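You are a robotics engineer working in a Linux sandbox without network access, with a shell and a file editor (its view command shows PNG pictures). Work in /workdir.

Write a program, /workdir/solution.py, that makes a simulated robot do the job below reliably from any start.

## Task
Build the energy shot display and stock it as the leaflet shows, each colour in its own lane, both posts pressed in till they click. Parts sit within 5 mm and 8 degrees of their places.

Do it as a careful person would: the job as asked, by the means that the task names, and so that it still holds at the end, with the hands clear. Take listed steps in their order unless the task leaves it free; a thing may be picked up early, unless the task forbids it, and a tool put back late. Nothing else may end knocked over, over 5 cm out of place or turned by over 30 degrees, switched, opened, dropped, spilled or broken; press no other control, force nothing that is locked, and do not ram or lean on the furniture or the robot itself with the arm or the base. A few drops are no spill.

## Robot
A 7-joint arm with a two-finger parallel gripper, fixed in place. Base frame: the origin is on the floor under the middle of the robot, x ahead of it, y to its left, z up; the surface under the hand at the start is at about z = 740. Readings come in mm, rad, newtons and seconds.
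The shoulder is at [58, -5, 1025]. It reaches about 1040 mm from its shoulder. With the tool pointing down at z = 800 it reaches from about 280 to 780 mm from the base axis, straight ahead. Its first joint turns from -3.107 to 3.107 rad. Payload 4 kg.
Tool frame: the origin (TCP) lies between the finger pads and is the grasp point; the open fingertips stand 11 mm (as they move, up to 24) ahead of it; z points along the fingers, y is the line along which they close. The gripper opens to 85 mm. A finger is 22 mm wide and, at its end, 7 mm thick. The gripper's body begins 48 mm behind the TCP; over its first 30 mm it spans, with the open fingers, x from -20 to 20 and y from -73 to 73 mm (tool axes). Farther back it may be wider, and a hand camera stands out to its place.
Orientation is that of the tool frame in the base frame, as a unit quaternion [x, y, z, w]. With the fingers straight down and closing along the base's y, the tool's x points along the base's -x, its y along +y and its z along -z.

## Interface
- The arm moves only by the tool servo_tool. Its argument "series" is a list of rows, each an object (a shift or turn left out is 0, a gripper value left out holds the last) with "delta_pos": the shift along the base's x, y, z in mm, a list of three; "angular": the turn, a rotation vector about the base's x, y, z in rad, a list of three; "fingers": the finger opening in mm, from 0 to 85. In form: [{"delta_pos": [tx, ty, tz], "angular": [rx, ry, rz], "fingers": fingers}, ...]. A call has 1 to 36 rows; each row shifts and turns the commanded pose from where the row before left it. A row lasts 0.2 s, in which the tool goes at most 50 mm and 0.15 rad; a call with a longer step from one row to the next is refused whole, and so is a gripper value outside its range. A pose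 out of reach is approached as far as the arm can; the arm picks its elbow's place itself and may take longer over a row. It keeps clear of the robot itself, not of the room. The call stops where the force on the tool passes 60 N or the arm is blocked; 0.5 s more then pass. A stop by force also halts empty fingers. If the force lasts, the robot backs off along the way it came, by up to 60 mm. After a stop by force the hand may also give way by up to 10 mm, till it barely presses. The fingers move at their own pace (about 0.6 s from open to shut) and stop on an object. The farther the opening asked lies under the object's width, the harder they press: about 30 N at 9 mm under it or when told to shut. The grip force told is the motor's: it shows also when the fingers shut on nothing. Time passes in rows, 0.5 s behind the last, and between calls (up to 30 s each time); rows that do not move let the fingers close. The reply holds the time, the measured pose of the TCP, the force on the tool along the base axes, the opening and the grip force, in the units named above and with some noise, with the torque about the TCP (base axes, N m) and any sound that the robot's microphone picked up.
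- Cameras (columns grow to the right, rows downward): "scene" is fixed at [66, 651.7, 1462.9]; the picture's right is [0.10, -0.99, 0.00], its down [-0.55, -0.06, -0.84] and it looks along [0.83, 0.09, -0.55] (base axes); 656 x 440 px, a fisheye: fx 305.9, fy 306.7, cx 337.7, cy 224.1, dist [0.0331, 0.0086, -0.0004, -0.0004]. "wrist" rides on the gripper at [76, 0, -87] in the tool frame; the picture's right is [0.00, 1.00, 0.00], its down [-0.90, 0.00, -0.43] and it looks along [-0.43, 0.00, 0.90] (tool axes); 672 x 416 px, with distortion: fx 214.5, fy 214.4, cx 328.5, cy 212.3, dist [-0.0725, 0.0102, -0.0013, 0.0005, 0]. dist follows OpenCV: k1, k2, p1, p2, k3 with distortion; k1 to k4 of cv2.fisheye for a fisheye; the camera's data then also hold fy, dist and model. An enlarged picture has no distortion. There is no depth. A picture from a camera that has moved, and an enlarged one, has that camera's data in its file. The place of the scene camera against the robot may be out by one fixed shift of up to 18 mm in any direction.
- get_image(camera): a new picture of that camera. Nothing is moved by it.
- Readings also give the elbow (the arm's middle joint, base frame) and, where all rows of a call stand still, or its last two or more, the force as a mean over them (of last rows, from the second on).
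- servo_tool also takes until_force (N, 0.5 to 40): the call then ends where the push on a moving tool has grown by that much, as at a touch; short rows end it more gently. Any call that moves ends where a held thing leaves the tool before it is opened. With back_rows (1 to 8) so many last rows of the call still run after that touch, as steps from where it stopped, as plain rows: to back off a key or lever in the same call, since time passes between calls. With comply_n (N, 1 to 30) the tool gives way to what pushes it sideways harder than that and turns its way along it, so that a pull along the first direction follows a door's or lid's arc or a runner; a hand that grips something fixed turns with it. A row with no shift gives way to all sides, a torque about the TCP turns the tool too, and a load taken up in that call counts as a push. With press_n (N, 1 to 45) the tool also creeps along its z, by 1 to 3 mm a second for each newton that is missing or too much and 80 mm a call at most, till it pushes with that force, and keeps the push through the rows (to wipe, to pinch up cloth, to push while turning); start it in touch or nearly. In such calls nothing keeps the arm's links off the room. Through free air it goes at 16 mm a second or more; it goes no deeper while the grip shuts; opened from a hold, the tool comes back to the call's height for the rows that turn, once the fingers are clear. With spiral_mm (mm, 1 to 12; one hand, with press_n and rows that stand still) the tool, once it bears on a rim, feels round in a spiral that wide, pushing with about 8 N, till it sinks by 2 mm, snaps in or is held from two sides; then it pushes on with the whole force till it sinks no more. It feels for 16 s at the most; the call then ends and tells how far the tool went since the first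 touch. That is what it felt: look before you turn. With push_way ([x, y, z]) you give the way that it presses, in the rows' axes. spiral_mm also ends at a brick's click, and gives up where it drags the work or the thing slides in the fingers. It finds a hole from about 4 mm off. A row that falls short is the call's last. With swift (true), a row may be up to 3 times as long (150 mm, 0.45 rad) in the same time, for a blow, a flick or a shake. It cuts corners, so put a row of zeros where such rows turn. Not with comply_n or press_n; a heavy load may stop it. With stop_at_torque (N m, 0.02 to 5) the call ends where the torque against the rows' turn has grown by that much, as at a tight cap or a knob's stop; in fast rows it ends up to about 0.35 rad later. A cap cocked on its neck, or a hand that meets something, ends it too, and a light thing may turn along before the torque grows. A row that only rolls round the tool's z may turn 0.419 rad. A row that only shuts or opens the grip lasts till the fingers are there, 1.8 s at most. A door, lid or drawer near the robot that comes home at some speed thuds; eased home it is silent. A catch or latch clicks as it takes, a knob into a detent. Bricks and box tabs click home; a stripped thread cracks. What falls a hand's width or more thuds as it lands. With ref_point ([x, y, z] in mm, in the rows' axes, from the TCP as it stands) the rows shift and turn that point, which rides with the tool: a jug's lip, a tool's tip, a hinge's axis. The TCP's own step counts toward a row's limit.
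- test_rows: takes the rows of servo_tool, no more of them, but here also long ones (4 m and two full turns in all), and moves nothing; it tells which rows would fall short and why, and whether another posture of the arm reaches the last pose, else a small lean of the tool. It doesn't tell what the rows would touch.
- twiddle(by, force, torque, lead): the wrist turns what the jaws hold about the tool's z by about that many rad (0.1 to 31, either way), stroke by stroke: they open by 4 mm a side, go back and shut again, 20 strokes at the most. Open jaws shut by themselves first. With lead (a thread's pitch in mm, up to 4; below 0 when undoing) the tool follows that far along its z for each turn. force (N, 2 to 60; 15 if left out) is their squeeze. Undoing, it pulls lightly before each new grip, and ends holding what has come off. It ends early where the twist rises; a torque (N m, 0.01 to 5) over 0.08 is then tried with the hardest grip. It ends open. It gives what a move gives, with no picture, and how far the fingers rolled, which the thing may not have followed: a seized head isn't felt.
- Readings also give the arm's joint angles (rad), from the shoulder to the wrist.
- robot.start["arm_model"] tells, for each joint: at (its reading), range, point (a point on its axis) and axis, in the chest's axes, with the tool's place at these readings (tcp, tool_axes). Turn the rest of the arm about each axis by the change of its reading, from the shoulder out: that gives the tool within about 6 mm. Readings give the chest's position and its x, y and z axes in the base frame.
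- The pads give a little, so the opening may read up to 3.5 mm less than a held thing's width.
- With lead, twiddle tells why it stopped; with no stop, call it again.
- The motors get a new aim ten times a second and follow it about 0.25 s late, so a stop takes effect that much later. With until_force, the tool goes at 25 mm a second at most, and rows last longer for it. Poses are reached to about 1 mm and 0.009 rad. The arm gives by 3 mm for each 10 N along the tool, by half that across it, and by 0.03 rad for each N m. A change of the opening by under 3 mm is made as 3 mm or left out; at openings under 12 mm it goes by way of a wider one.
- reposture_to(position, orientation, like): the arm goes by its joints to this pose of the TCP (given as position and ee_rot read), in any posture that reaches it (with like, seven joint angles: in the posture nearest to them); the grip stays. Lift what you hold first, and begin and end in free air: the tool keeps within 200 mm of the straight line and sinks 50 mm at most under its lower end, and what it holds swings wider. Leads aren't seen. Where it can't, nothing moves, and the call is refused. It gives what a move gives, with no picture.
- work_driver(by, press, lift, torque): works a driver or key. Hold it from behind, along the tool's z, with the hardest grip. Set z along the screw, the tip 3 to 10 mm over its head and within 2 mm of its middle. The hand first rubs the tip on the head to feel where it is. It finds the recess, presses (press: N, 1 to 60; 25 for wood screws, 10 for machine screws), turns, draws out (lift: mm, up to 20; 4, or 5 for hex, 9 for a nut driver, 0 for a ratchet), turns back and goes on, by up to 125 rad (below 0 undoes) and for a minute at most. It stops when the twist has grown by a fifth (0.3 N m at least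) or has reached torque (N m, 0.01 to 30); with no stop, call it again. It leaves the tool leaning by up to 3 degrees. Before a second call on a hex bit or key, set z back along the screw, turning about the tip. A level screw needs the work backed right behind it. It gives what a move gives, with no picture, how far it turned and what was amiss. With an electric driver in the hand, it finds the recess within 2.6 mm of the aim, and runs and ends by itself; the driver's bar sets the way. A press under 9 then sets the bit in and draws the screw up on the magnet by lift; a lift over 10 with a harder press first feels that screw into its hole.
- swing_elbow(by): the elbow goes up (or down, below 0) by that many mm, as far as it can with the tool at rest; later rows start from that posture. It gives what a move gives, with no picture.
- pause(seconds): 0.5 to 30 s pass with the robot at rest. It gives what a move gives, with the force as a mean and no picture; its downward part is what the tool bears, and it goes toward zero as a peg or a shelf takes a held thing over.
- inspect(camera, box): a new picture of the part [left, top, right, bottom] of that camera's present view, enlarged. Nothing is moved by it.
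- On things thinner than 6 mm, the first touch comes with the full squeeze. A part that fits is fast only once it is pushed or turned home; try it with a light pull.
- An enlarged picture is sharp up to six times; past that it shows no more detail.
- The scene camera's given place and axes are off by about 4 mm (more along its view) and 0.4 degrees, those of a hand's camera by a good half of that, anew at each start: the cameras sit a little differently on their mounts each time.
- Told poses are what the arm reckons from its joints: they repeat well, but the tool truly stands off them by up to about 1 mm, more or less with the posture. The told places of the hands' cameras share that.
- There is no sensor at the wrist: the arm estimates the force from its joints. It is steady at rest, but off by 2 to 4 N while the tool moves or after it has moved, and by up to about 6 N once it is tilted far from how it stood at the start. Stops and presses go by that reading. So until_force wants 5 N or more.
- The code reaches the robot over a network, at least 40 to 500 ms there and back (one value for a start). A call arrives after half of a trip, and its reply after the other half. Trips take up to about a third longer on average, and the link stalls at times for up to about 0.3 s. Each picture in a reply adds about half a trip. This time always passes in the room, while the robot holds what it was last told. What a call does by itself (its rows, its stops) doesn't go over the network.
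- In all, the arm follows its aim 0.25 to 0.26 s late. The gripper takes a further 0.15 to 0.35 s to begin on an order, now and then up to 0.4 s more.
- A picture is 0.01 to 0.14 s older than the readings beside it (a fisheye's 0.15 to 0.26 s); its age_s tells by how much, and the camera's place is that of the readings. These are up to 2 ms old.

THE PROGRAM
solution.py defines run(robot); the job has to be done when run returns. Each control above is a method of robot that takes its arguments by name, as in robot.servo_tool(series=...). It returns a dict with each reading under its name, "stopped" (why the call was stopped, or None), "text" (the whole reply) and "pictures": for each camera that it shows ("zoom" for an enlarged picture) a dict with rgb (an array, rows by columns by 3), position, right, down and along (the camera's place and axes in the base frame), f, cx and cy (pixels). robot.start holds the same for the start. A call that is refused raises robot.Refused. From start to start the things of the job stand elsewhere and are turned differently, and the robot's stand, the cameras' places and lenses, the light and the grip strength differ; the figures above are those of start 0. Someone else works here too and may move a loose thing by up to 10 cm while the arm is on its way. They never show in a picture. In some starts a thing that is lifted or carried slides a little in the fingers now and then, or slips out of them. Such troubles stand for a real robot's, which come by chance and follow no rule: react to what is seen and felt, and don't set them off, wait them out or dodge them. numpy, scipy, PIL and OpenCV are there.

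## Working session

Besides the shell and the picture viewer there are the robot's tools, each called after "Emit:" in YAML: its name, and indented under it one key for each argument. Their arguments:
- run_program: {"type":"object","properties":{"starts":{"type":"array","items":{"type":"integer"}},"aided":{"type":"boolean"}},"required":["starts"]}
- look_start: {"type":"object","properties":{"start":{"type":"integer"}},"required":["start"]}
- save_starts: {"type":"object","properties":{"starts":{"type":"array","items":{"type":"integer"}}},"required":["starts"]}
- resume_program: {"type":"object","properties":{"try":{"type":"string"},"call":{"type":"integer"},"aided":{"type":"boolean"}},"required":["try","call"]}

Start 0 reads:
clock: 0.0
position: [539.7, 71.0, 1004.9]
ee_rot: [0.0, 1.0, 0.0, 0.001]
force: [0.0, 0.0, 0.0]
moment: [0.0, 0.0, 0.0]
finger_gap: 85.2
finger_force: 0.1
joint angles: [-0.38, 0.616, -0.929, 1.386, 0.492, 1.377, 2.59]
elbow: [279.1, -96.0, 1371.0]
chest position: [0.1, -0.0, 1024.9]
chest axes: [[1.0, 0.0, 0.0], [0.0, 1.0, 0.0], [0.0, 0.0, 1.0]]
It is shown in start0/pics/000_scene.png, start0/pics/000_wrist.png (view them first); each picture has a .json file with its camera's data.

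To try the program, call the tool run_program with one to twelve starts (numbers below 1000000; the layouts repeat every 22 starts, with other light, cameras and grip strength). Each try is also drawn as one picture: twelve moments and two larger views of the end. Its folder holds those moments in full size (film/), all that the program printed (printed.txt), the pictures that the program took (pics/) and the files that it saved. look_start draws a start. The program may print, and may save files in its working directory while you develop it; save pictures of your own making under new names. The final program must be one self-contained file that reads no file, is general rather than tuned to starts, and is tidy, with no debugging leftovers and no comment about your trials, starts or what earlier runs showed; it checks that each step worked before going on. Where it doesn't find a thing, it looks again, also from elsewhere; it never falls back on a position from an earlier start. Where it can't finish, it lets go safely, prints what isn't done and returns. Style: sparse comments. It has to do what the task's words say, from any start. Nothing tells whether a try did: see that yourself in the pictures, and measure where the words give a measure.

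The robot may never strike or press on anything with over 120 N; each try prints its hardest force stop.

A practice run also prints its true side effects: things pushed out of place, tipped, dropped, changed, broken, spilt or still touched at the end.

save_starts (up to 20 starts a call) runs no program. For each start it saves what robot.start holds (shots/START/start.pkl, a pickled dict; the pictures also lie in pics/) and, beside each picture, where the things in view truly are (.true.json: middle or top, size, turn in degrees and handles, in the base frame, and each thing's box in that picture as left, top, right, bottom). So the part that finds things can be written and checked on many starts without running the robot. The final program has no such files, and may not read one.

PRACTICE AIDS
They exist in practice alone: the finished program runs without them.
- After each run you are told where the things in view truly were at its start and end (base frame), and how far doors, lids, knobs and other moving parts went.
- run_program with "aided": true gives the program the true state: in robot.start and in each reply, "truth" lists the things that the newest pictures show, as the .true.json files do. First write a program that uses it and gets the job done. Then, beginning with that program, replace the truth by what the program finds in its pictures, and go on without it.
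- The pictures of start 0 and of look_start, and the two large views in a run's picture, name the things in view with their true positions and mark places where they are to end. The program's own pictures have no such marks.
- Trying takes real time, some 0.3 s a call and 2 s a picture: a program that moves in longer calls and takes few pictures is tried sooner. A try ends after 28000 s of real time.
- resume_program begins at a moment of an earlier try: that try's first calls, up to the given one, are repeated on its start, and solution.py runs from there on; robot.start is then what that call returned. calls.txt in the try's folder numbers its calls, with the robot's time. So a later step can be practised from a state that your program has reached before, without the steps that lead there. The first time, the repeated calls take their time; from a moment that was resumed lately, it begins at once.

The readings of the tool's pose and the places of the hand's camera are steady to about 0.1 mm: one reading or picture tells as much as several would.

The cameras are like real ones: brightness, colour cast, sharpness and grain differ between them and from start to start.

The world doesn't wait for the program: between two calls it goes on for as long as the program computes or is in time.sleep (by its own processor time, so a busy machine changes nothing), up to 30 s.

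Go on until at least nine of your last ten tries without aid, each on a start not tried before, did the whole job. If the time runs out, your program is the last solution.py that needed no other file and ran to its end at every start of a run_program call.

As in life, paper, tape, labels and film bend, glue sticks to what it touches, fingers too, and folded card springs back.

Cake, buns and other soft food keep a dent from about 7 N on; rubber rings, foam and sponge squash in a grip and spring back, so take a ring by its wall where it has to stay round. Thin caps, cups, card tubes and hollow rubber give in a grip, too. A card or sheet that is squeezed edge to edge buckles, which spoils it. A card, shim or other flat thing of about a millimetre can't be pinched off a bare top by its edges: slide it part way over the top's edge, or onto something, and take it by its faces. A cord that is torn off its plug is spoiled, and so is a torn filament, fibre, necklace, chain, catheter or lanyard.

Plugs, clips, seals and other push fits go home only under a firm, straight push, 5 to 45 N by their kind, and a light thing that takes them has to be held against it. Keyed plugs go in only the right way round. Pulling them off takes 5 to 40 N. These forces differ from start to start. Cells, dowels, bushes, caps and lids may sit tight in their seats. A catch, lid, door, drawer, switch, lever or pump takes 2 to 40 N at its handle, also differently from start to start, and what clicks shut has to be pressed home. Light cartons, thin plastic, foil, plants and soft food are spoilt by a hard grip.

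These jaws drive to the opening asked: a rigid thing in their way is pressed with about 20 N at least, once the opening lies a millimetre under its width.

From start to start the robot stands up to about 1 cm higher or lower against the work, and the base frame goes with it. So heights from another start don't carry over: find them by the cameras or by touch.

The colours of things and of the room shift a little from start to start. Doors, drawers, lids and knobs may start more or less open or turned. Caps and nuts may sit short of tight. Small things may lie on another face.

```bash
cd /workdir; ls -laR . | head -50; cat start0/pics/*.json
```

```text
.:
total 16
drwxr-xr-x  4 agent agent 4096 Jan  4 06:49 .
drwxr-xr-x 22 root  root  4096 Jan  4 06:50 ..
drwxr-xr-x  2 agent agent 4096 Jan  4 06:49 pics
drwxr-xr-x  3 agent agent 4096 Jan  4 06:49 start0

./pics:
total 8
drwxr-xr-x 2 agent agent 4096 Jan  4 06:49 .
drwxr-xr-x 4 agent agent 4096 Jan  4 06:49 ..

./start0:
total 12
drwxr-xr-x 3 agent agent 4096 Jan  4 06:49 .
drwxr-xr-x 4 agent agent 4096 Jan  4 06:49 ..
drwxr-xr-x 2 agent agent 4096 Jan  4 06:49 pics

./start0/pics:
total 724
drwxr-xr-x 2 agent agent   4096 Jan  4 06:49 .
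drwxr-xr-x 3 agent agent   4096 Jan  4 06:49 ..
-rw-r--r-- 1 agent agent    272 Jan  1  1970 000_scene.json
-rw-r--r-- 1 agent agent 371931 Jan  1  1970 000_scene.png
-rw-r--r-- 1 agent agent    272 Jan  1  1970 000_wrist.json
-rw-r--r-- 1 agent agent 349181 Jan  1  1970 000_wrist.png
{"position": [66.0, 651.7, 1462.9], "right": [0.1045, -0.9945, 0.0], "down": [-0.5456, -0.0573, -0.8361], "along": [0.8315, 0.0874, -0.5486], "f": 305.9, "cx": 337.7, "cy": 224.1, "fy": 306.7, "dist": [0.0331, 0.0086, -0.0004, -0.0004], "model": "fisheye", "age_s": 0.219}{"position": [464.4, 71.7, 1091.6], "right": [0.0005, 1.0, -0.0012], "down": [0.9016, 0.0001, 0.4326], "along": [0.4326, -0.0012, -0.9016], "f": 214.5, "cx": 328.5, "cy": 212.3, "fy": 214.4, "dist": [-0.0725, 0.0102, -0.0013, 0.0005, 0], "model": "radial", "age_s": 0.048}
```

View /workdir/start0/pics/000_scene.png

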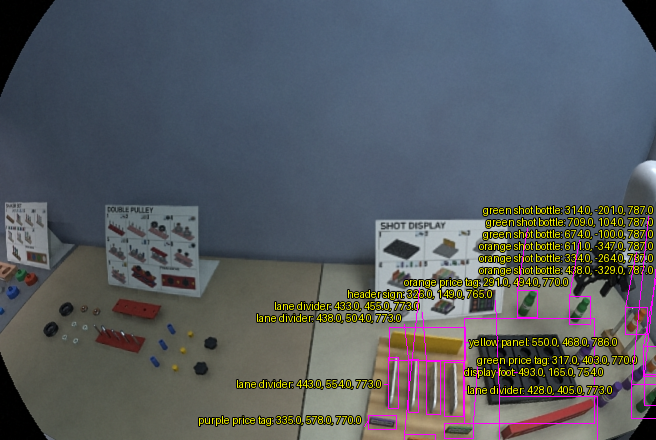

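View /workdir/start0/pics/000_wrist.png

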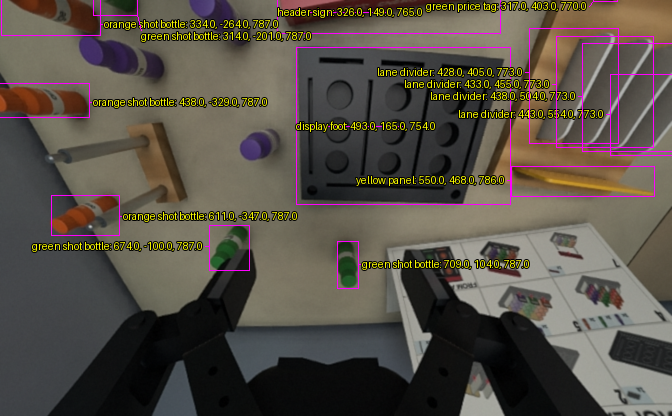

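Emit:
save_starts:
  starts: [0,1,2,3,4,5,6,7,8,9,10,11,12,13,14,15,16,17,18,19]

```text
shots/0: start.pkl, pics/000_scene.true.json, pics/000_wrist.true.json
shots/1: start.pkl, pics/000_scene.true.json, pics/000_wrist.true.json
shots/2: start.pkl, pics/000_scene.true.json, pics/000_wrist.true.json
shots/3: start.pkl, pics/000_scene.true.json, pics/000_wrist.true.json
shots/4: start.pkl, pics/000_scene.true.json, pics/000_wrist.true.json
shots/5: start.pkl, pics/000_scene.true.json, pics/000_wrist.true.json
shots/6: start.pkl, pics/000_scene.true.json, pics/000_wrist.true.json
shots/7: start.pkl, pics/000_scene.true.json, pics/000_wrist.true.json
shots/8: start.pkl, pics/000_scene.true.json, pics/000_wrist.true.json
shots/9: start.pkl, pics/000_scene.true.json, pics/000_wrist.true.json
shots/10: start.pkl, pics/000_scene.true.json, pics/000_wrist.true.json
shots/11: start.pkl, pics/000_scene.true.json, pics/000_wrist.true.json
shots/12: start.pkl, pics/000_scene.true.json, pics/000_wrist.true.json
shots/13: start.pkl, pics/000_scene.true.json, pics/000_wrist.true.json
shots/14: start.pkl, pics/000_scene.true.json, pics/000_wrist.true.json
shots/15: start.pkl, pics/000_scene.true.json, pics/000_wrist.true.json
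shots/16: start.pkl, pics/000_scene.true.json, pics/000_wrist.true.json
shots/17: start.pkl, pics/000_scene.true.json, pics/000_wrist.true.json
shots/18: start.pkl, pics/000_scene.true.json, pics/000_wrist.true.json
shots/19: start.pkl, pics/000_scene.true.json, pics/000_wrist.true.json
```

```bash
cd /workdir; ls -R shots | head -30; nproc; free -g; python3 -c "import cv2,scipy,numpy,sys;print(cv2.__version__,scipy.__version__,numpy.__version__,sys.version)"; pip list 2>/dev/null | head -60
```

```text
shots:
0
1
10
11
12
13
14
15
16
17
18
19
2
3
4
5
6
7
8
9

shots/0:
pics
start.pkl

shots/0/pics:
000_scene.json
000_scene.png
000_scene.true.json
2
               total        used        free      shared  buff/cache   available
Mem:               3           0           3           0           0           3
Swap:              0           0           0
4.12.0 1.16.1 2.3.5 3.13.15 (main, Aug  5 2026, 12:25:43) [GCC 15.3.0]
```

```bash
cd /workdir; cat shots/0/pics/000_scene.true.json; echo; echo; cat shots/0/pics/000_wrist.true.json; python3 -c "
import pickle
d=pickle.load(open('shots/0/start.pkl','rb'))
for k,v in d.items():
    if k!='pictures': print(k,':',v)
for k,v in d['pictures'].items(): print(k,{a:(b if a!='rgb' else b.shape) for a,b in v.items()})
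"
```

```text
{"time_s": 0.0, "things": [{"name": "display foot", "centre": [493.0, 165.0, 754.0], "size": [272.0, 210.0, 28.0], "yaw": -91.0, "tilt": 0, "foot_top_z": [740.0, 768.0], "box": [464, 318, 594, 423]}, {"name": "lane divider", "centre": [443.0, 554.0, 773.0], "size": [130.0, 5.0, 56.0], "yaw": -6.0, "tilt": 0, "foot_top_z": [745.0, 801.0], "box": [388, 357, 398, 408]}, {"name": "lane divider", "centre": [438.0, 504.0, 773.0], "size": [130.0, 5.0, 56.0], "yaw": -6.0, "tilt": 0, "foot_top_z": [745.0, 801.0], "box": [408, 359, 418, 412]}, {"name": "lane divider", "centre": [433.0, 455.0, 773.0], "size": [130.0, 5.0, 56.0], "yaw": -6.0, "tilt": 0, "foot_top_z": [745.0, 801.0], "box": [426, 361, 440, 414]}, {"name": "lane divider", "centre": [428.0, 405.0, 773.0], "size": [130.0, 5.0, 56.0], "yaw": -6.0, "tilt": 0, "foot_top_z": [745.0, 801.0], "box": [444, 362, 463, 416]}, {"name": "yellow panel", "centre": [550.0, 468.0, 786.0], "size": [190.0, 5.0, 82.0], "yaw": -96.0, "tilt": 0, "foot_top_z": [745.0, 827.0], "box": [389, 327, 465, 360]}, {"name": "header sign", "centre": [326.0, 149.0, 765.0], "size": [268.0, 22.0, 50.0], "yaw": 98.0, "tilt": 0, "foot_top_z": [740.0, 790.0], "box": [499, 396, 597, 441]}, {"name": "orange price tag", "centre": [291.0, 494.0, 770.0], "size": [56.0, 5.0, 50.0], "yaw": -96.0, "tilt": 0, "foot_top_z": [745.0, 795.0], "box": [404, 434, 435, 449]}, {"name": "orange shot bottle", "centre": [438.0, -329.0, 787.0], "size": [34.0, 34.0, 94.0], "yaw": -22.0, "tilt": 0, "foot_top_z": [740.0, 834.0], "box": [643, 346, 670, 376]}, {"name": "orange shot bottle", "centre": [334.0, -264.0, 787.0], "size": [34.0, 34.0, 94.0], "yaw": 1.0, "tilt": 0, "foot_top_z": [740.0, 834.0], "box": [644, 374, 675, 405]}, {"name": "orange shot bottle", "centre":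 [611.0, -347.0, 787.0], "size": [34.0, 34.0, 94.0], "yaw": -1.0, "tilt": 0, "foot_top_z": [740.0, 834.0], "box": [625, 307, 647, 334]}, {"name": "green price tag", "centre": [317.0, 403.0, 770.0], "size": [56.0, 5.0, 50.0], "yaw": -96.0, "tilt": 0, "foot_top_z": [745.0, 795.0], "box": [444, 423, 473, 438]}, {"name": "green shot bottle", "centre": [674.0, -100.0, 787.0], "size": [34.0, 34.0, 94.0], "yaw": -159.0, "tilt": 0, "foot_top_z": [740.0, 834.0], "box": [569, 296, 590, 324]}, {"name": "green shot bottle", "centre": [709.0, 104.0, 787.0], "size": [34.0, 34.0, 94.0], "yaw": -75.0, "tilt": 0, "foot_top_z": [740.0, 834.0], "box": [517, 290, 537, 317]}, {"name": "green shot bottle", "centre": [314.0, -201.0, 787.0], "size": [34.0, 34.0, 94.0], "yaw": -2.0, "tilt": 0, "foot_top_z": [740.0, 834.0], "box": [631, 384, 665, 418]}, {"name": "purple price tag", "centre": [335.0, 578.0, 770.0], "size": [56.0, 5.0, 50.0], "yaw": -96.0, "tilt": 0, "foot_top_z": [745.0, 795.0], "box": [368, 415, 396, 429]}]}

{"time_s": 0.0, "things": [{"name": "display foot", "centre": [493.0, 165.0, 754.0], "size": [272.0, 210.0, 28.0], "yaw": -91.0, "tilt": 0, "foot_top_z": [740.0, 768.0], "box": [296, 47, 510, 204]}, {"name": "lane divider", "centre": [443.0, 554.0, 773.0], "size": [130.0, 5.0, 56.0], "yaw": -6.0, "tilt": 0, "foot_top_z": [745.0, 801.0], "box": [610, 74, 675, 155]}, {"name": "lane divider", "centre": [438.0, 504.0, 773.0], "size": [130.0, 5.0, 56.0], "yaw": -6.0, "tilt": 0, "foot_top_z": [745.0, 801.0], "box": [582, 43, 676, 151]}, {"name": "lane divider", "centre": [433.0, 455.0, 773.0], "size": [130.0, 5.0, 56.0], "yaw": -6.0, "tilt": 0, "foot_top_z": [745.0, 801.0], "box": [556, 36, 653, 147]}, {"name": "lane divider", "centre": [428.0, 405.0, 773.0], "size": [130.0, 5.0,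 56.0], "yaw": -6.0, "tilt": 0, "foot_top_z": [745.0, 801.0], "box": [529, 28, 618, 143]}, {"name": "yellow panel", "centre": [550.0, 468.0, 786.0], "size": [190.0, 5.0, 82.0], "yaw": -96.0, "tilt": 0, "foot_top_z": [745.0, 827.0], "box": [511, 166, 654, 196]}, {"name": "header sign", "centre": [326.0, 149.0, 765.0], "size": [268.0, 22.0, 50.0], "yaw": 98.0, "tilt": 0, "foot_top_z": [740.0, 790.0], "box": [277, -13, 500, 33]}, {"name": "orange price tag", "centre": [291.0, 494.0, 770.0], "size": [56.0, 5.0, 50.0], "yaw": -96.0, "tilt": 0, "foot_top_z": [745.0, 795.0]}, {"name": "orange shot bottle", "centre": [438.0, -329.0, 787.0], "size": [34.0, 34.0, 94.0], "yaw": -22.0, "tilt": 0, "foot_top_z": [740.0, 834.0], "box": [-15, 83, 89, 117]}, {"name": "orange shot bottle", "centre": [334.0, -264.0, 787.0], "size": [34.0, 34.0, 94.0], "yaw": 1.0, "tilt": 0, "foot_top_z": [740.0, 834.0], "box": [1, -3, 100, 35]}, {"name": "orange shot bottle", "centre": [611.0, -347.0, 787.0], "size": [34.0, 34.0, 94.0], "yaw": -1.0, "tilt": 0, "foot_top_z": [740.0, 834.0], "box": [51, 195, 119, 235]}, {"name": "green price tag", "centre": [317.0, 403.0, 770.0], "size": [56.0, 5.0, 50.0], "yaw": -96.0, "tilt": 0, "foot_top_z": [745.0, 795.0], "box": [593, -3, 617, 1]}, {"name": "green shot bottle", "centre": [674.0, -100.0, 787.0], "size": [34.0, 34.0, 94.0], "yaw": -159.0, "tilt": 0, "foot_top_z": [740.0, 834.0], "box": [209, 225, 249, 270]}, {"name": "green shot bottle", "centre": [709.0, 104.0, 787.0], "size": [34.0, 34.0, 94.0], "yaw": -75.0, "tilt": 0, "foot_top_z": [740.0, 834.0], "box": [337, 241, 358, 288]}, {"name": "green shot bottle", "centre": [314.0, -201.0, 787.0], "size": [34.0, 34.0, 94.0], "yaw": -2.0, "tilt": 0, "foot_top_z": [740.0, 834.0], "box": [93, -5, 137, 15]}, {"name":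 "purple price tag", "centre": [335.0, 578.0, 770.0], "size": [56.0, 5.0, 50.0], "yaw": -96.0, "tilt": 0, "foot_top_z": [745.0, 795.0]}]}stopped : None
text : clock: 0.0
position: [539.7, 71.0, 1004.9]
ee_rot: [0.0, 1.0, 0.0, 0.001]
force: [0.0, 0.0, 0.0]
moment: [0.0, 0.0, 0.0]
finger_gap: 85.2
finger_force: 0.1
joint angles: [-0.38, 0.616, -0.929, 1.386, 0.492, 1.377, 2.59]
elbow: [279.1, -96.0, 1371.0]
chest position: [0.1, -0.0, 1024.9]
chest axes: [[1.0, 0.0, 0.0], [0.0, 1.0, 0.0], [0.0, 0.0, 1.0]]
clock : 0.0
position : [539.7, 71.0, 1004.9]
ee_rot : [0.0, 1.0, 0.0, 0.001]
force : [0.0, 0.0, 0.0]
moment : [0.0, 0.0, 0.0]
finger_gap : 85.2
finger_force : 0.1
joint angles : [-0.38, 0.616, -0.929, 1.386, 0.492, 1.377, 2.59]
elbow : [279.1, -96.0, 1371.0]
chest position : [0.1, -0.0, 1024.9]
chest axes : [[1.0, 0.0, 0.0], [0.0, 1.0, 0.0], [0.0, 0.0, 1.0]]
arm_model : {'at': [-0.37996, 0.61575, -0.92939, 1.38649, 0.49201, 1.37741, 2.5892], 'range': [[-3.05433, 3.05433], [-2.19911, 2.19911], [-3.05433, 3.05433], [0.03491, 2.53073], [-3.05433, 3.05433], [-2.04204, 2.04204], [-3.05433, 3.05433]], 'point': [[60.0, 0.0, -128.4], [58.0, -5.0, 0.0], [168.5, -56.0, 171.7], [278.9, -95.9, 346.4], [450.7, 16.3, 309.7], [539.2, 71.0, 289.6], [539.5, 71.1, 122.1]], 'axis': [[0.0, 0.0, 1.0], [0.3708, 0.9287, 0.0], [-0.5364, 0.2142, -0.8163], [-0.3856, 0.7982, 0.4628], [-0.8363, -0.5142, 0.1902], [-0.524, 0.8517, -0.0011], [-0.0023, -0.0001, 1.0]], 'slides': [False, False, False, False, False, False, False], 'tcp': [539.8, 71.1, -19.9], 'tool_axes': [[-1.0, 0.0008, -0.0023], [0.0008, 1.0, 0.0001], [0.0023, 0.0001, -1.0]]}
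scene {'position': array([  66. ,  651.7, 1462.9]), 'right': array([ 0.1045, -0.9945,  0.    ]), 'down': array([-0.5456, -0.0573, -0.8361]), 'along': array([ 0.8315,  0.0874, -0.5486]), 'f': 305.9, 'cx': 337.7, 'cy': 224.1, 'fy': 306.7, 'dist': array([ 0.0331,  0.0086, -0.0004, -0.0004]), 'model': 'fisheye', 'age_s': 0.219, 'rgb': (440, 656, 3)}
wrist {'position': array([ 464.4,   71.7, 1091.6]), 'right': array([ 5.0e-04,  1.0e+00, -1.2e-03]), 'down': array([9.016e-01, 1.000e-04, 4.326e-01]), 'along': array([ 0.4326, -0.0012, -0.9016]), 'f': 214.5, 'cx': 328.5, 'cy': 212.3, 'fy': 214.4, 'dist': array([-0.0725,  0.0102, -0.0013,  0.0005,  0.    ]), 'model': 'radial', 'age_s': 0.048, 'rgb': (416, 672, 3)}
```

```bash
cd /workdir; mkdir -p v; python3 -c "
import pickle,cv2,numpy as np,json
ims=[]
for s in range(20):
    d=pickle.load(open(f'shots/{s}/start.pkl','rb'))
    a=d['pictures']['scene']['rgb'];b=d['pictures']['wrist']['rgb']
    print(s,a.shape,b.shape,d['position'],d['ee_rot'],d['pictures']['scene']['position'],d['pictures']['scene']['along'],d['pictures']['scene']['f'],d['pictures']['wrist']['position']-d['position'],d['pictures']['wrist']['along'],d['pictures']['wrist']['f'],d['pictures']['scene'].get('model'))
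    ims.append(np.hstack([cv2.resize(a,(656,416)),cv2.resize(b,(672,416))]))
for k in range(5):
    cv2.imwrite(f'v/starts{k}.png',np.vstack(ims[4*k:4*k+4])[:,:,::-1])
for s in range(20):
    T={}
    for c in ('scene','wrist'):
        for t in json.load(open(f'shots/{s}/pics/000_{c}.true.json'))['things']:
            T[(t['name'],tuple(t['centre']))]=t
    print('---',s)
    for k in sorted(T): 
        t=T[k]
        if s<3 or not('bottle' in t['name'] or 'divider' in t['name'] or 'tag' in t['name']): print('  ',t['name'],t['centre'],t['size'],t['yaw'],t['tilt'])
"
```

```text
0 (440, 656, 3) (416, 672, 3) [539.7, 71.0, 1004.9] [0.0, 1.0, 0.0, 0.001] [  66.   651.7 1462.9] [ 0.8315  0.0874 -0.5486] 305.9 [-75.3   0.7  86.7] [ 0.4326 -0.0012 -0.9016] 214.5 fisheye
1 (440, 656, 3) (416, 672, 3) [291.7, 355.4, 1015.0] [0.0, 1.0, 0.0, 0.0] [ 403.2  503.9 1291.4] [ 0.1647  0.2027 -0.9653] 305.9 [-75.5   0.3  87. ] [ 4.299e-01 -8.000e-04 -9.029e-01] 214.5 fisheye
2 (440, 656, 3) (416, 672, 3) [543.2, -34.0, 997.9] [0.0, 1.0, -0.001, 0.003] [ 226.9  652.3 1292.8] [ 0.358   0.1211 -0.9258] 305.9 [-75.6   0.7  86.6] [ 0.4355 -0.0012 -0.9002] 214.5 fisheye
3 (440, 656, 3) (416, 672, 3) [436.1, -145.2, 1049.1] [0.001, 1.0, 0.0, 0.0] [  60.   506.4 1449.3] [ 0.5192  0.3338 -0.7868] 305.9 [-75.2   0.5  86.9] [ 0.4303  0.0016 -0.9027] 214.5 fisheye
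4 (440, 656, 3) (416, 672, 3) [439.1, 135.8, 1047.2] [-0.001, 1.0, 0.0, 0.0] [ 223.6  505.5 1451.3] [ 0.1882  0.2819 -0.9408] 305.9 [-75.2   0.4  87.1] [ 4.309e-01  4.000e-04 -9.024e-01] 214.5 fisheye
5 (440, 656, 3) (416, 672, 3) [452.1, 84.1, 1028.4] [0.0, 1.0, 0.0, 0.0] [  57.7  487.3 1310.4] [ 0.4032 -0.6617 -0.6321] 305.9 [-75.2   0.5  87. ] [ 0.4318 -0.001  -0.902 ] 214.5 fisheye
6 (440, 656, 3) (416, 672, 3) [491.0, -233.5, 1060.4] [0.001, 1.0, 0.0, 0.0] [ 411.4  500.1 1461. ] [ 0.5947  0.005  -0.8039] 305.9 [-75.5   0.5  86.8] [ 4.314e-01 -3.000e-04 -9.022e-01] 214.5 fisheye
7 (440, 656, 3) (416, 672, 3) [446.7, 109.9, 1062.5] [0.0, 1.0, 0.0, 0.0] [ 412.6  636.  1316. ] [ 0.6543 -0.7297 -0.1985] 305.9 [-75.4   0.2  87.1] [ 4.317e-01  6.000e-04 -9.020e-01] 214.5 fisheye
8 (440, 656, 3) (416, 672, 3) [381.1, 257.0, 1098.7] [0.0, 1.0, 0.0, 0.0] [ 214.4  641.8 1465.8] [-0.2928 -0.4272 -0.8555] 305.9 [-75.2   0.6  87.3] [ 0.4311  0.0029 -0.9023] 214.5 fisheye
9 (440, 656, 3) (416, 672, 3) [505.6, -99.5, 986.9] [-0.001, 1.0, 0.001, 0.0] [  60.8  506.5 1458.5] [ 0.5606  0.3376 -0.7561] 305.9 [-75.3   0.3  87. ] [ 4.310e-01  9.000e-04 -9.023e-01] 214.5 fisheye
10 (440, 656, 3) (416, 672, 3) [428.8, 166.7, 1060.3] [0.0, 1.0, 0.0, 0.001] [ 219.6  641.  1290. ] [-0.025  -0.4673 -0.8837] 305.9 [-75.3   0.3  87. ] [ 4.318e-01  7.000e-04 -9.019e-01] 214.5 fisheye
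11 (440, 656, 3) (416, 672, 3) [500.7, -172.4, 981.6] [-0.001, 1.0, 0.0, 0.001] [ 403.1  481.4 1300.1] [ 0.1601 -0.9663 -0.2014] 305.9 [-75.3   0.3  86.9] [ 4.315e-01  3.000e-04 -9.021e-01] 214.5 fisheye
12 (440, 656, 3) (416, 672, 3) [455.3, -62.0, 1093.1] [0.001, 1.0, 0.0, 0.0] [ 397.3  649.3 1300.7] [-0.1432 -0.0329 -0.9892] 305.9 [-75.8   0.8  87.1] [ 4.313e-01 -9.000e-04 -9.022e-01] 214.5 fisheye
13 (440, 656, 3) (416, 672, 3) [424.5, 97.6, 1089.9] [-0.001, 1.0, 0.0, 0.001] [  58.3  501.4 1303.3] [ 0.4331  0.0707 -0.8986] 305.9 [-75.6   0.2  86.7] [ 0.4326 -0.001  -0.9016] 214.5 fisheye
14 (440, 656, 3) (416, 672, 3) [443.1, 136.8, 1043.2] [0.0, 1.0, 0.0, 0.0] [  54.6  652.3 1448.7] [ 0.238   0.1216 -0.9636] 305.9 [-75.2   0.5  86.9] [ 4.306e-01 -7.000e-04 -9.026e-01] 214.5 fisheye
15 (440, 656, 3) (416, 672, 3) [465.3, 15.7, 1054.1] [0.0, 1.0, 0.0, 0.0] [ 226.7  484.9 1300.5] [ 0.3514 -0.7846 -0.5108] 305.9 [-75.2   0.6  86.9] [ 0.431  -0.0022 -0.9024] 214.5 fisheye
16 (440, 656, 3) (416, 672, 3) [284.0, 361.4, 1083.3] [0.001, 1.0, -0.001, 0.0] [  50.5  504.1 1286.6] [ 0.0273  0.2091 -0.9775] 305.9 [-75.4   0.7  86.9] [ 0.4307 -0.0034 -0.9024] 214.5 fisheye
17 (440, 656, 3) (416, 672, 3) [220.9, 399.5, 1010.8] [0.0, 1.0, 0.001, 0.0] [ 402.7  648.1 1304.2] [ 0.1426 -0.0991 -0.9848] 305.9 [-75.1   0.6  86.9] [ 0.4311  0.0014 -0.9024] 214.5 fisheye
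18 (440, 656, 3) (416, 672, 3) [451.2, -89.0, 1096.0] [-0.001, 1.0, 0.0, 0.0] [ 394.5 -494.3 1459.2] [-0.2873  0.2955 -0.9111] 305.9 [-75.3   0.3  87.2] [ 4.304e-01  4.000e-04 -9.027e-01] 214.5 fisheye
19 (440, 656, 3) (416, 672, 3) [150.8, 396.0, 1070.9] [0.0, 1.0, 0.001, 0.0] [ 393.1  640.8 1304.9] [-0.3579 -0.4805 -0.8007] 305.9 [-75.3   0.3  86.7] [ 4.296e-01  6.000e-04 -9.030e-01] 214.5 fisheye
--- 0
   display foot [493.0, 165.0, 754.0] [272.0, 210.0, 28.0] -91.0 0
   green price tag [317.0, 403.0, 770.0] [56.0, 5.0, 50.0] -96.0 0
   green shot bottle [314.0, -201.0, 787.0] [34.0, 34.0, 94.0] -2.0 0
   green shot bottle [674.0, -100.0, 787.0] [34.0, 34.0, 94.0] -159.0 0
   green shot bottle [709.0, 104.0, 787.0] [34.0, 34.0, 94.0] -75.0 0
   header sign [326.0, 149.0, 765.0] [268.0, 22.0, 50.0] 98.0 0
   lane divider [428.0, 405.0, 773.0] [130.0, 5.0, 56.0] -6.0 0
   lane divider [433.0, 455.0, 773.0] [130.0, 5.0, 56.0] -6.0 0
   lane divider [438.0, 504.0, 773.0] [130.0, 5.0, 56.0] -6.0 0
   lane divider [443.0, 554.0, 773.0] [130.0, 5.0, 56.0] -6.0 0
   orange price tag [291.0, 494.0, 770.0] [56.0, 5.0, 50.0] -96.0 0
   orange shot bottle [334.0, -264.0, 787.0] [34.0, 34.0, 94.0] 1.0 0
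   orange shot bottle [438.0, -329.0, 787.0] [34.0, 34.0, 94.0] -22.0 0
   orange shot bottle [611.0, -347.0, 787.0] [34.0, 34.0, 94.0] -1.0 0
   purple price tag [335.0, 578.0, 770.0] [56.0, 5.0, 50.0] -96.0 0
   yellow panel [550.0, 468.0, 786.0] [190.0, 5.0, 82.0] -96.0 0
--- 1
   display foot [417.0, 511.0, 750.0] [272.0, 210.0, 28.0] 120.0 0
   green price tag [81.0, 559.0, 766.0] [56.0, 5.0, 50.0] -51.0 0
   green shot bottle [491.0, 279.0, 783.0] [34.0, 34.0, 94.0] -83.0 0
   green shot bottle [557.0, 215.0, 783.0] [34.0, 34.0, 94.0] -40.0 0
   green shot bottle [592.0, 58.0, 783.0] [34.0, 34.0, 94.0] 18.0 0
   header sign [308.0, 366.0, 761.0] [268.0, 22.0, 50.0] 133.0 0
   lane divider [64.0, 755.0, 769.0] [130.0, 5.0, 56.0] 39.0 0
   lane divider [95.0, 716.0, 769.0] [130.0, 5.0, 56.0] 39.0 0
   lane divider [127.0, 677.0, 769.0] [130.0, 5.0, 56.0] 39.0 0
   lane divider [158.0, 638.0, 769.0] [130.0, 5.0, 56.0] 39.0 0
   orange price tag [-1.0, 605.0, 766.0] [56.0, 5.0, 50.0] -51.0 0
   orange shot bottle [432.0, 129.0, 783.0] [34.0, 34.0, 94.0] -70.0 0
   orange shot bottle [573.0, 315.0, 783.0] [34.0, 34.0, 94.0] 102.0 0
   orange shot bottle [720.0, 136.0, 783.0] [34.0, 34.0, 94.0] -126.0 0
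   purple price tag [-30.0, 696.0, 766.0] [56.0, 5.0, 50.0] -51.0 0
   yellow panel [200.0, 769.0, 782.0] [190.0, 5.0, 82.0] -51.0 0
--- 2
   display foot [427.0, 307.0, 751.0] [272.0, 210.0, 28.0] -48.0 0
   green price tag [230.0, 429.0, 767.0] [56.0, 5.0, 50.0] -33.0 0
   green shot bottle [461.0, 58.0, 784.0] [34.0, 34.0, 94.0] 176.0 0
   green shot bottle [636.0, 184.0, 784.0] [34.0, 34.0, 94.0] 82.0 0
   green shot bottle [740.0, 5.0, 784.0] [34.0, 34.0, 94.0] -104.0 0
   header sign [307.0, 164.0, 762.0] [268.0, 22.0, 50.0] -50.0 0
   lane divider [153.0, 610.0, 770.0] [130.0, 5.0, 56.0] 57.0 0
   lane divider [195.0, 583.0, 770.0] [130.0, 5.0, 56.0] 57.0 0
   lane divider [237.0, 556.0, 770.0] [130.0, 5.0, 56.0] 57.0 0
   lane divider [279.0, 528.0, 770.0] [130.0, 5.0, 56.0] 57.0 0
   orange price tag [137.0, 448.0, 767.0] [56.0, 5.0, 50.0] -33.0 0
   orange shot bottle [540.0, 148.0, 784.0] [34.0, 34.0, 94.0] -142.0 0
   orange shot bottle [613.0, 389.0, 784.0] [34.0, 34.0, 94.0] -174.0 0
   orange shot bottle [835.0, 53.0, 784.0] [34.0, 34.0, 94.0] -56.0 0
   purple price tag [82.0, 525.0, 767.0] [56.0, 5.0, 50.0] -33.0 0
   yellow panel [279.0, 666.0, 783.0] [190.0, 5.0, 82.0] -33.0 0
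--- 3
   display foot [426.0, 320.0, 745.0] [272.0, 210.0, 28.0] -43.0 0
   header sign [256.0, 217.0, 756.0] [268.0, 22.0, 50.0] 118.0 0
   yellow panel [216.0, 685.0, 777.0] [190.0, 5.0, 82.0] -39.0 0
--- 4
   display foot [391.0, 399.0, 750.0] [272.0, 210.0, 28.0] -51.0 0
   header sign [221.0, 263.0, 761.0] [268.0, 22.0, 50.0] -48.0 0
   yellow panel [275.0, 742.0, 782.0] [190.0, 5.0, 82.0] -48.0 0
--- 5
   display foot [500.0, 115.0, 763.0] [272.0, 210.0, 28.0] -173.0 0
   header sign [315.0, 126.0, 774.0] [268.0, 22.0, 50.0] -83.0 0
   yellow panel [612.0, 500.0, 795.0] [190.0, 5.0, 82.0] -84.0 0
--- 6
   display foot [646.0, 48.0, 757.0] [272.0, 210.0, 28.0] 5.0 0
   header sign [308.0, 8.0, 768.0] [268.0, 22.0, 50.0] -87.0 0
   yellow panel [577.0, 369.0, 789.0] [190.0, 5.0, 82.0] -94.0 0
--- 7
   display foot [508.0, 32.0, 760.0] [272.0, 210.0, 28.0] 91.0 0
   header sign [334.0, -5.0, 771.0] [268.0, 22.0, 50.0] -96.0 0
   yellow panel [609.0, 323.0, 792.0] [190.0, 5.0, 82.0] -102.0 0
--- 8
   display foot [347.0, 443.0, 762.0] [272.0, 210.0, 28.0] -40.0 0
   header sign [186.0, 351.0, 773.0] [268.0, 22.0, 50.0] -54.0 0
   yellow panel [152.0, 784.0, 794.0] [190.0, 5.0, 82.0] -38.0 0
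--- 9
   display foot [395.0, 395.0, 753.0] [272.0, 210.0, 28.0] -51.0 0
   header sign [342.0, 200.0, 764.0] [268.0, 22.0, 50.0] 129.0 0
   yellow panel [299.0, 720.0, 785.0] [190.0, 5.0, 82.0] -58.0 0
--- 10
   display foot [406.0, 397.0, 747.0] [272.0, 210.0, 28.0] -44.0 0
   header sign [284.0, 219.0, 758.0] [268.0, 22.0, 50.0] -49.0 0
   yellow panel [295.0, 688.0, 779.0] [190.0, 5.0, 82.0] -60.0 0
--- 11
   display foot [497.0, -30.0, 744.0] [272.0, 210.0, 28.0] -84.0 0
   header sign [325.0, -104.0, 755.0] [268.0, 22.0, 50.0] -85.0 0
   yellow panel [609.0, 340.0, 776.0] [190.0, 5.0, 82.0] -80.0 0
--- 12
   display foot [380.0, 377.0, 760.0] [272.0, 210.0, 28.0] -54.0 0
   header sign [252.0, 215.0, 771.0] [268.0, 22.0, 50.0] -50.0 0
   yellow panel [203.0, 744.0, 792.0] [190.0, 5.0, 82.0] -25.0 0
--- 13
   display foot [513.0, 131.0, 761.0] [272.0, 210.0, 28.0] 172.0 0
   header sign [301.0, 139.0, 772.0] [268.0, 22.0, 50.0] -91.0 0
   yellow panel [581.0, 475.0, 793.0] [190.0, 5.0, 82.0] -99.0 0
--- 14
   display foot [386.0, 433.0, 747.0] [272.0, 210.0, 28.0] 30.0 0
   header sign [177.0, 297.0, 758.0] [268.0, 22.0, 50.0] -40.0 0
   yellow panel [175.0, 755.0, 779.0] [190.0, 5.0, 82.0] -31.0 0
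--- 15
   display foot [504.0, 26.0, 750.0] [272.0, 210.0, 28.0] -2.0 0
   header sign [319.0, -24.0, 761.0] [268.0, 22.0, 50.0] -88.0 0
   yellow panel [583.0, 313.0, 782.0] [190.0, 5.0, 82.0] -89.0 0
--- 16
   display foot [440.0, 533.0, 746.0] [272.0, 210.0, 28.0] 40.0 0
   header sign [203.0, 372.0, 757.0] [268.0, 22.0, 50.0] -58.0 0
   yellow panel [179.0, 813.0, 778.0] [190.0, 5.0, 82.0] -42.0 0
--- 17
   display foot [412.0, 510.0, 763.0] [272.0, 210.0, 28.0] 34.0 0
   header sign [225.0, 348.0, 774.0] [268.0, 22.0, 50.0] -21.0 0
   yellow panel [188.0, 753.0, 795.0] [190.0, 5.0, 82.0] -46.0 0
--- 18
   display foot [518.0, -60.0, 757.0] [272.0, 210.0, 28.0] -94.0 0
   header sign [309.0, -61.0, 768.0] [268.0, 22.0, 50.0] -95.0 0
   yellow panel [636.0, 253.0, 789.0] [190.0, 5.0, 82.0] -89.0 0
--- 19
   display foot [283.0, 489.0, 760.0] [272.0, 210.0, 28.0] -139.0 0
   header sign [123.0, 363.0, 771.0] [268.0, 22.0, 50.0] -50.0 0
   yellow panel [216.0, 766.0, 792.0] [190.0, 5.0, 82.0] -57.0 0
```

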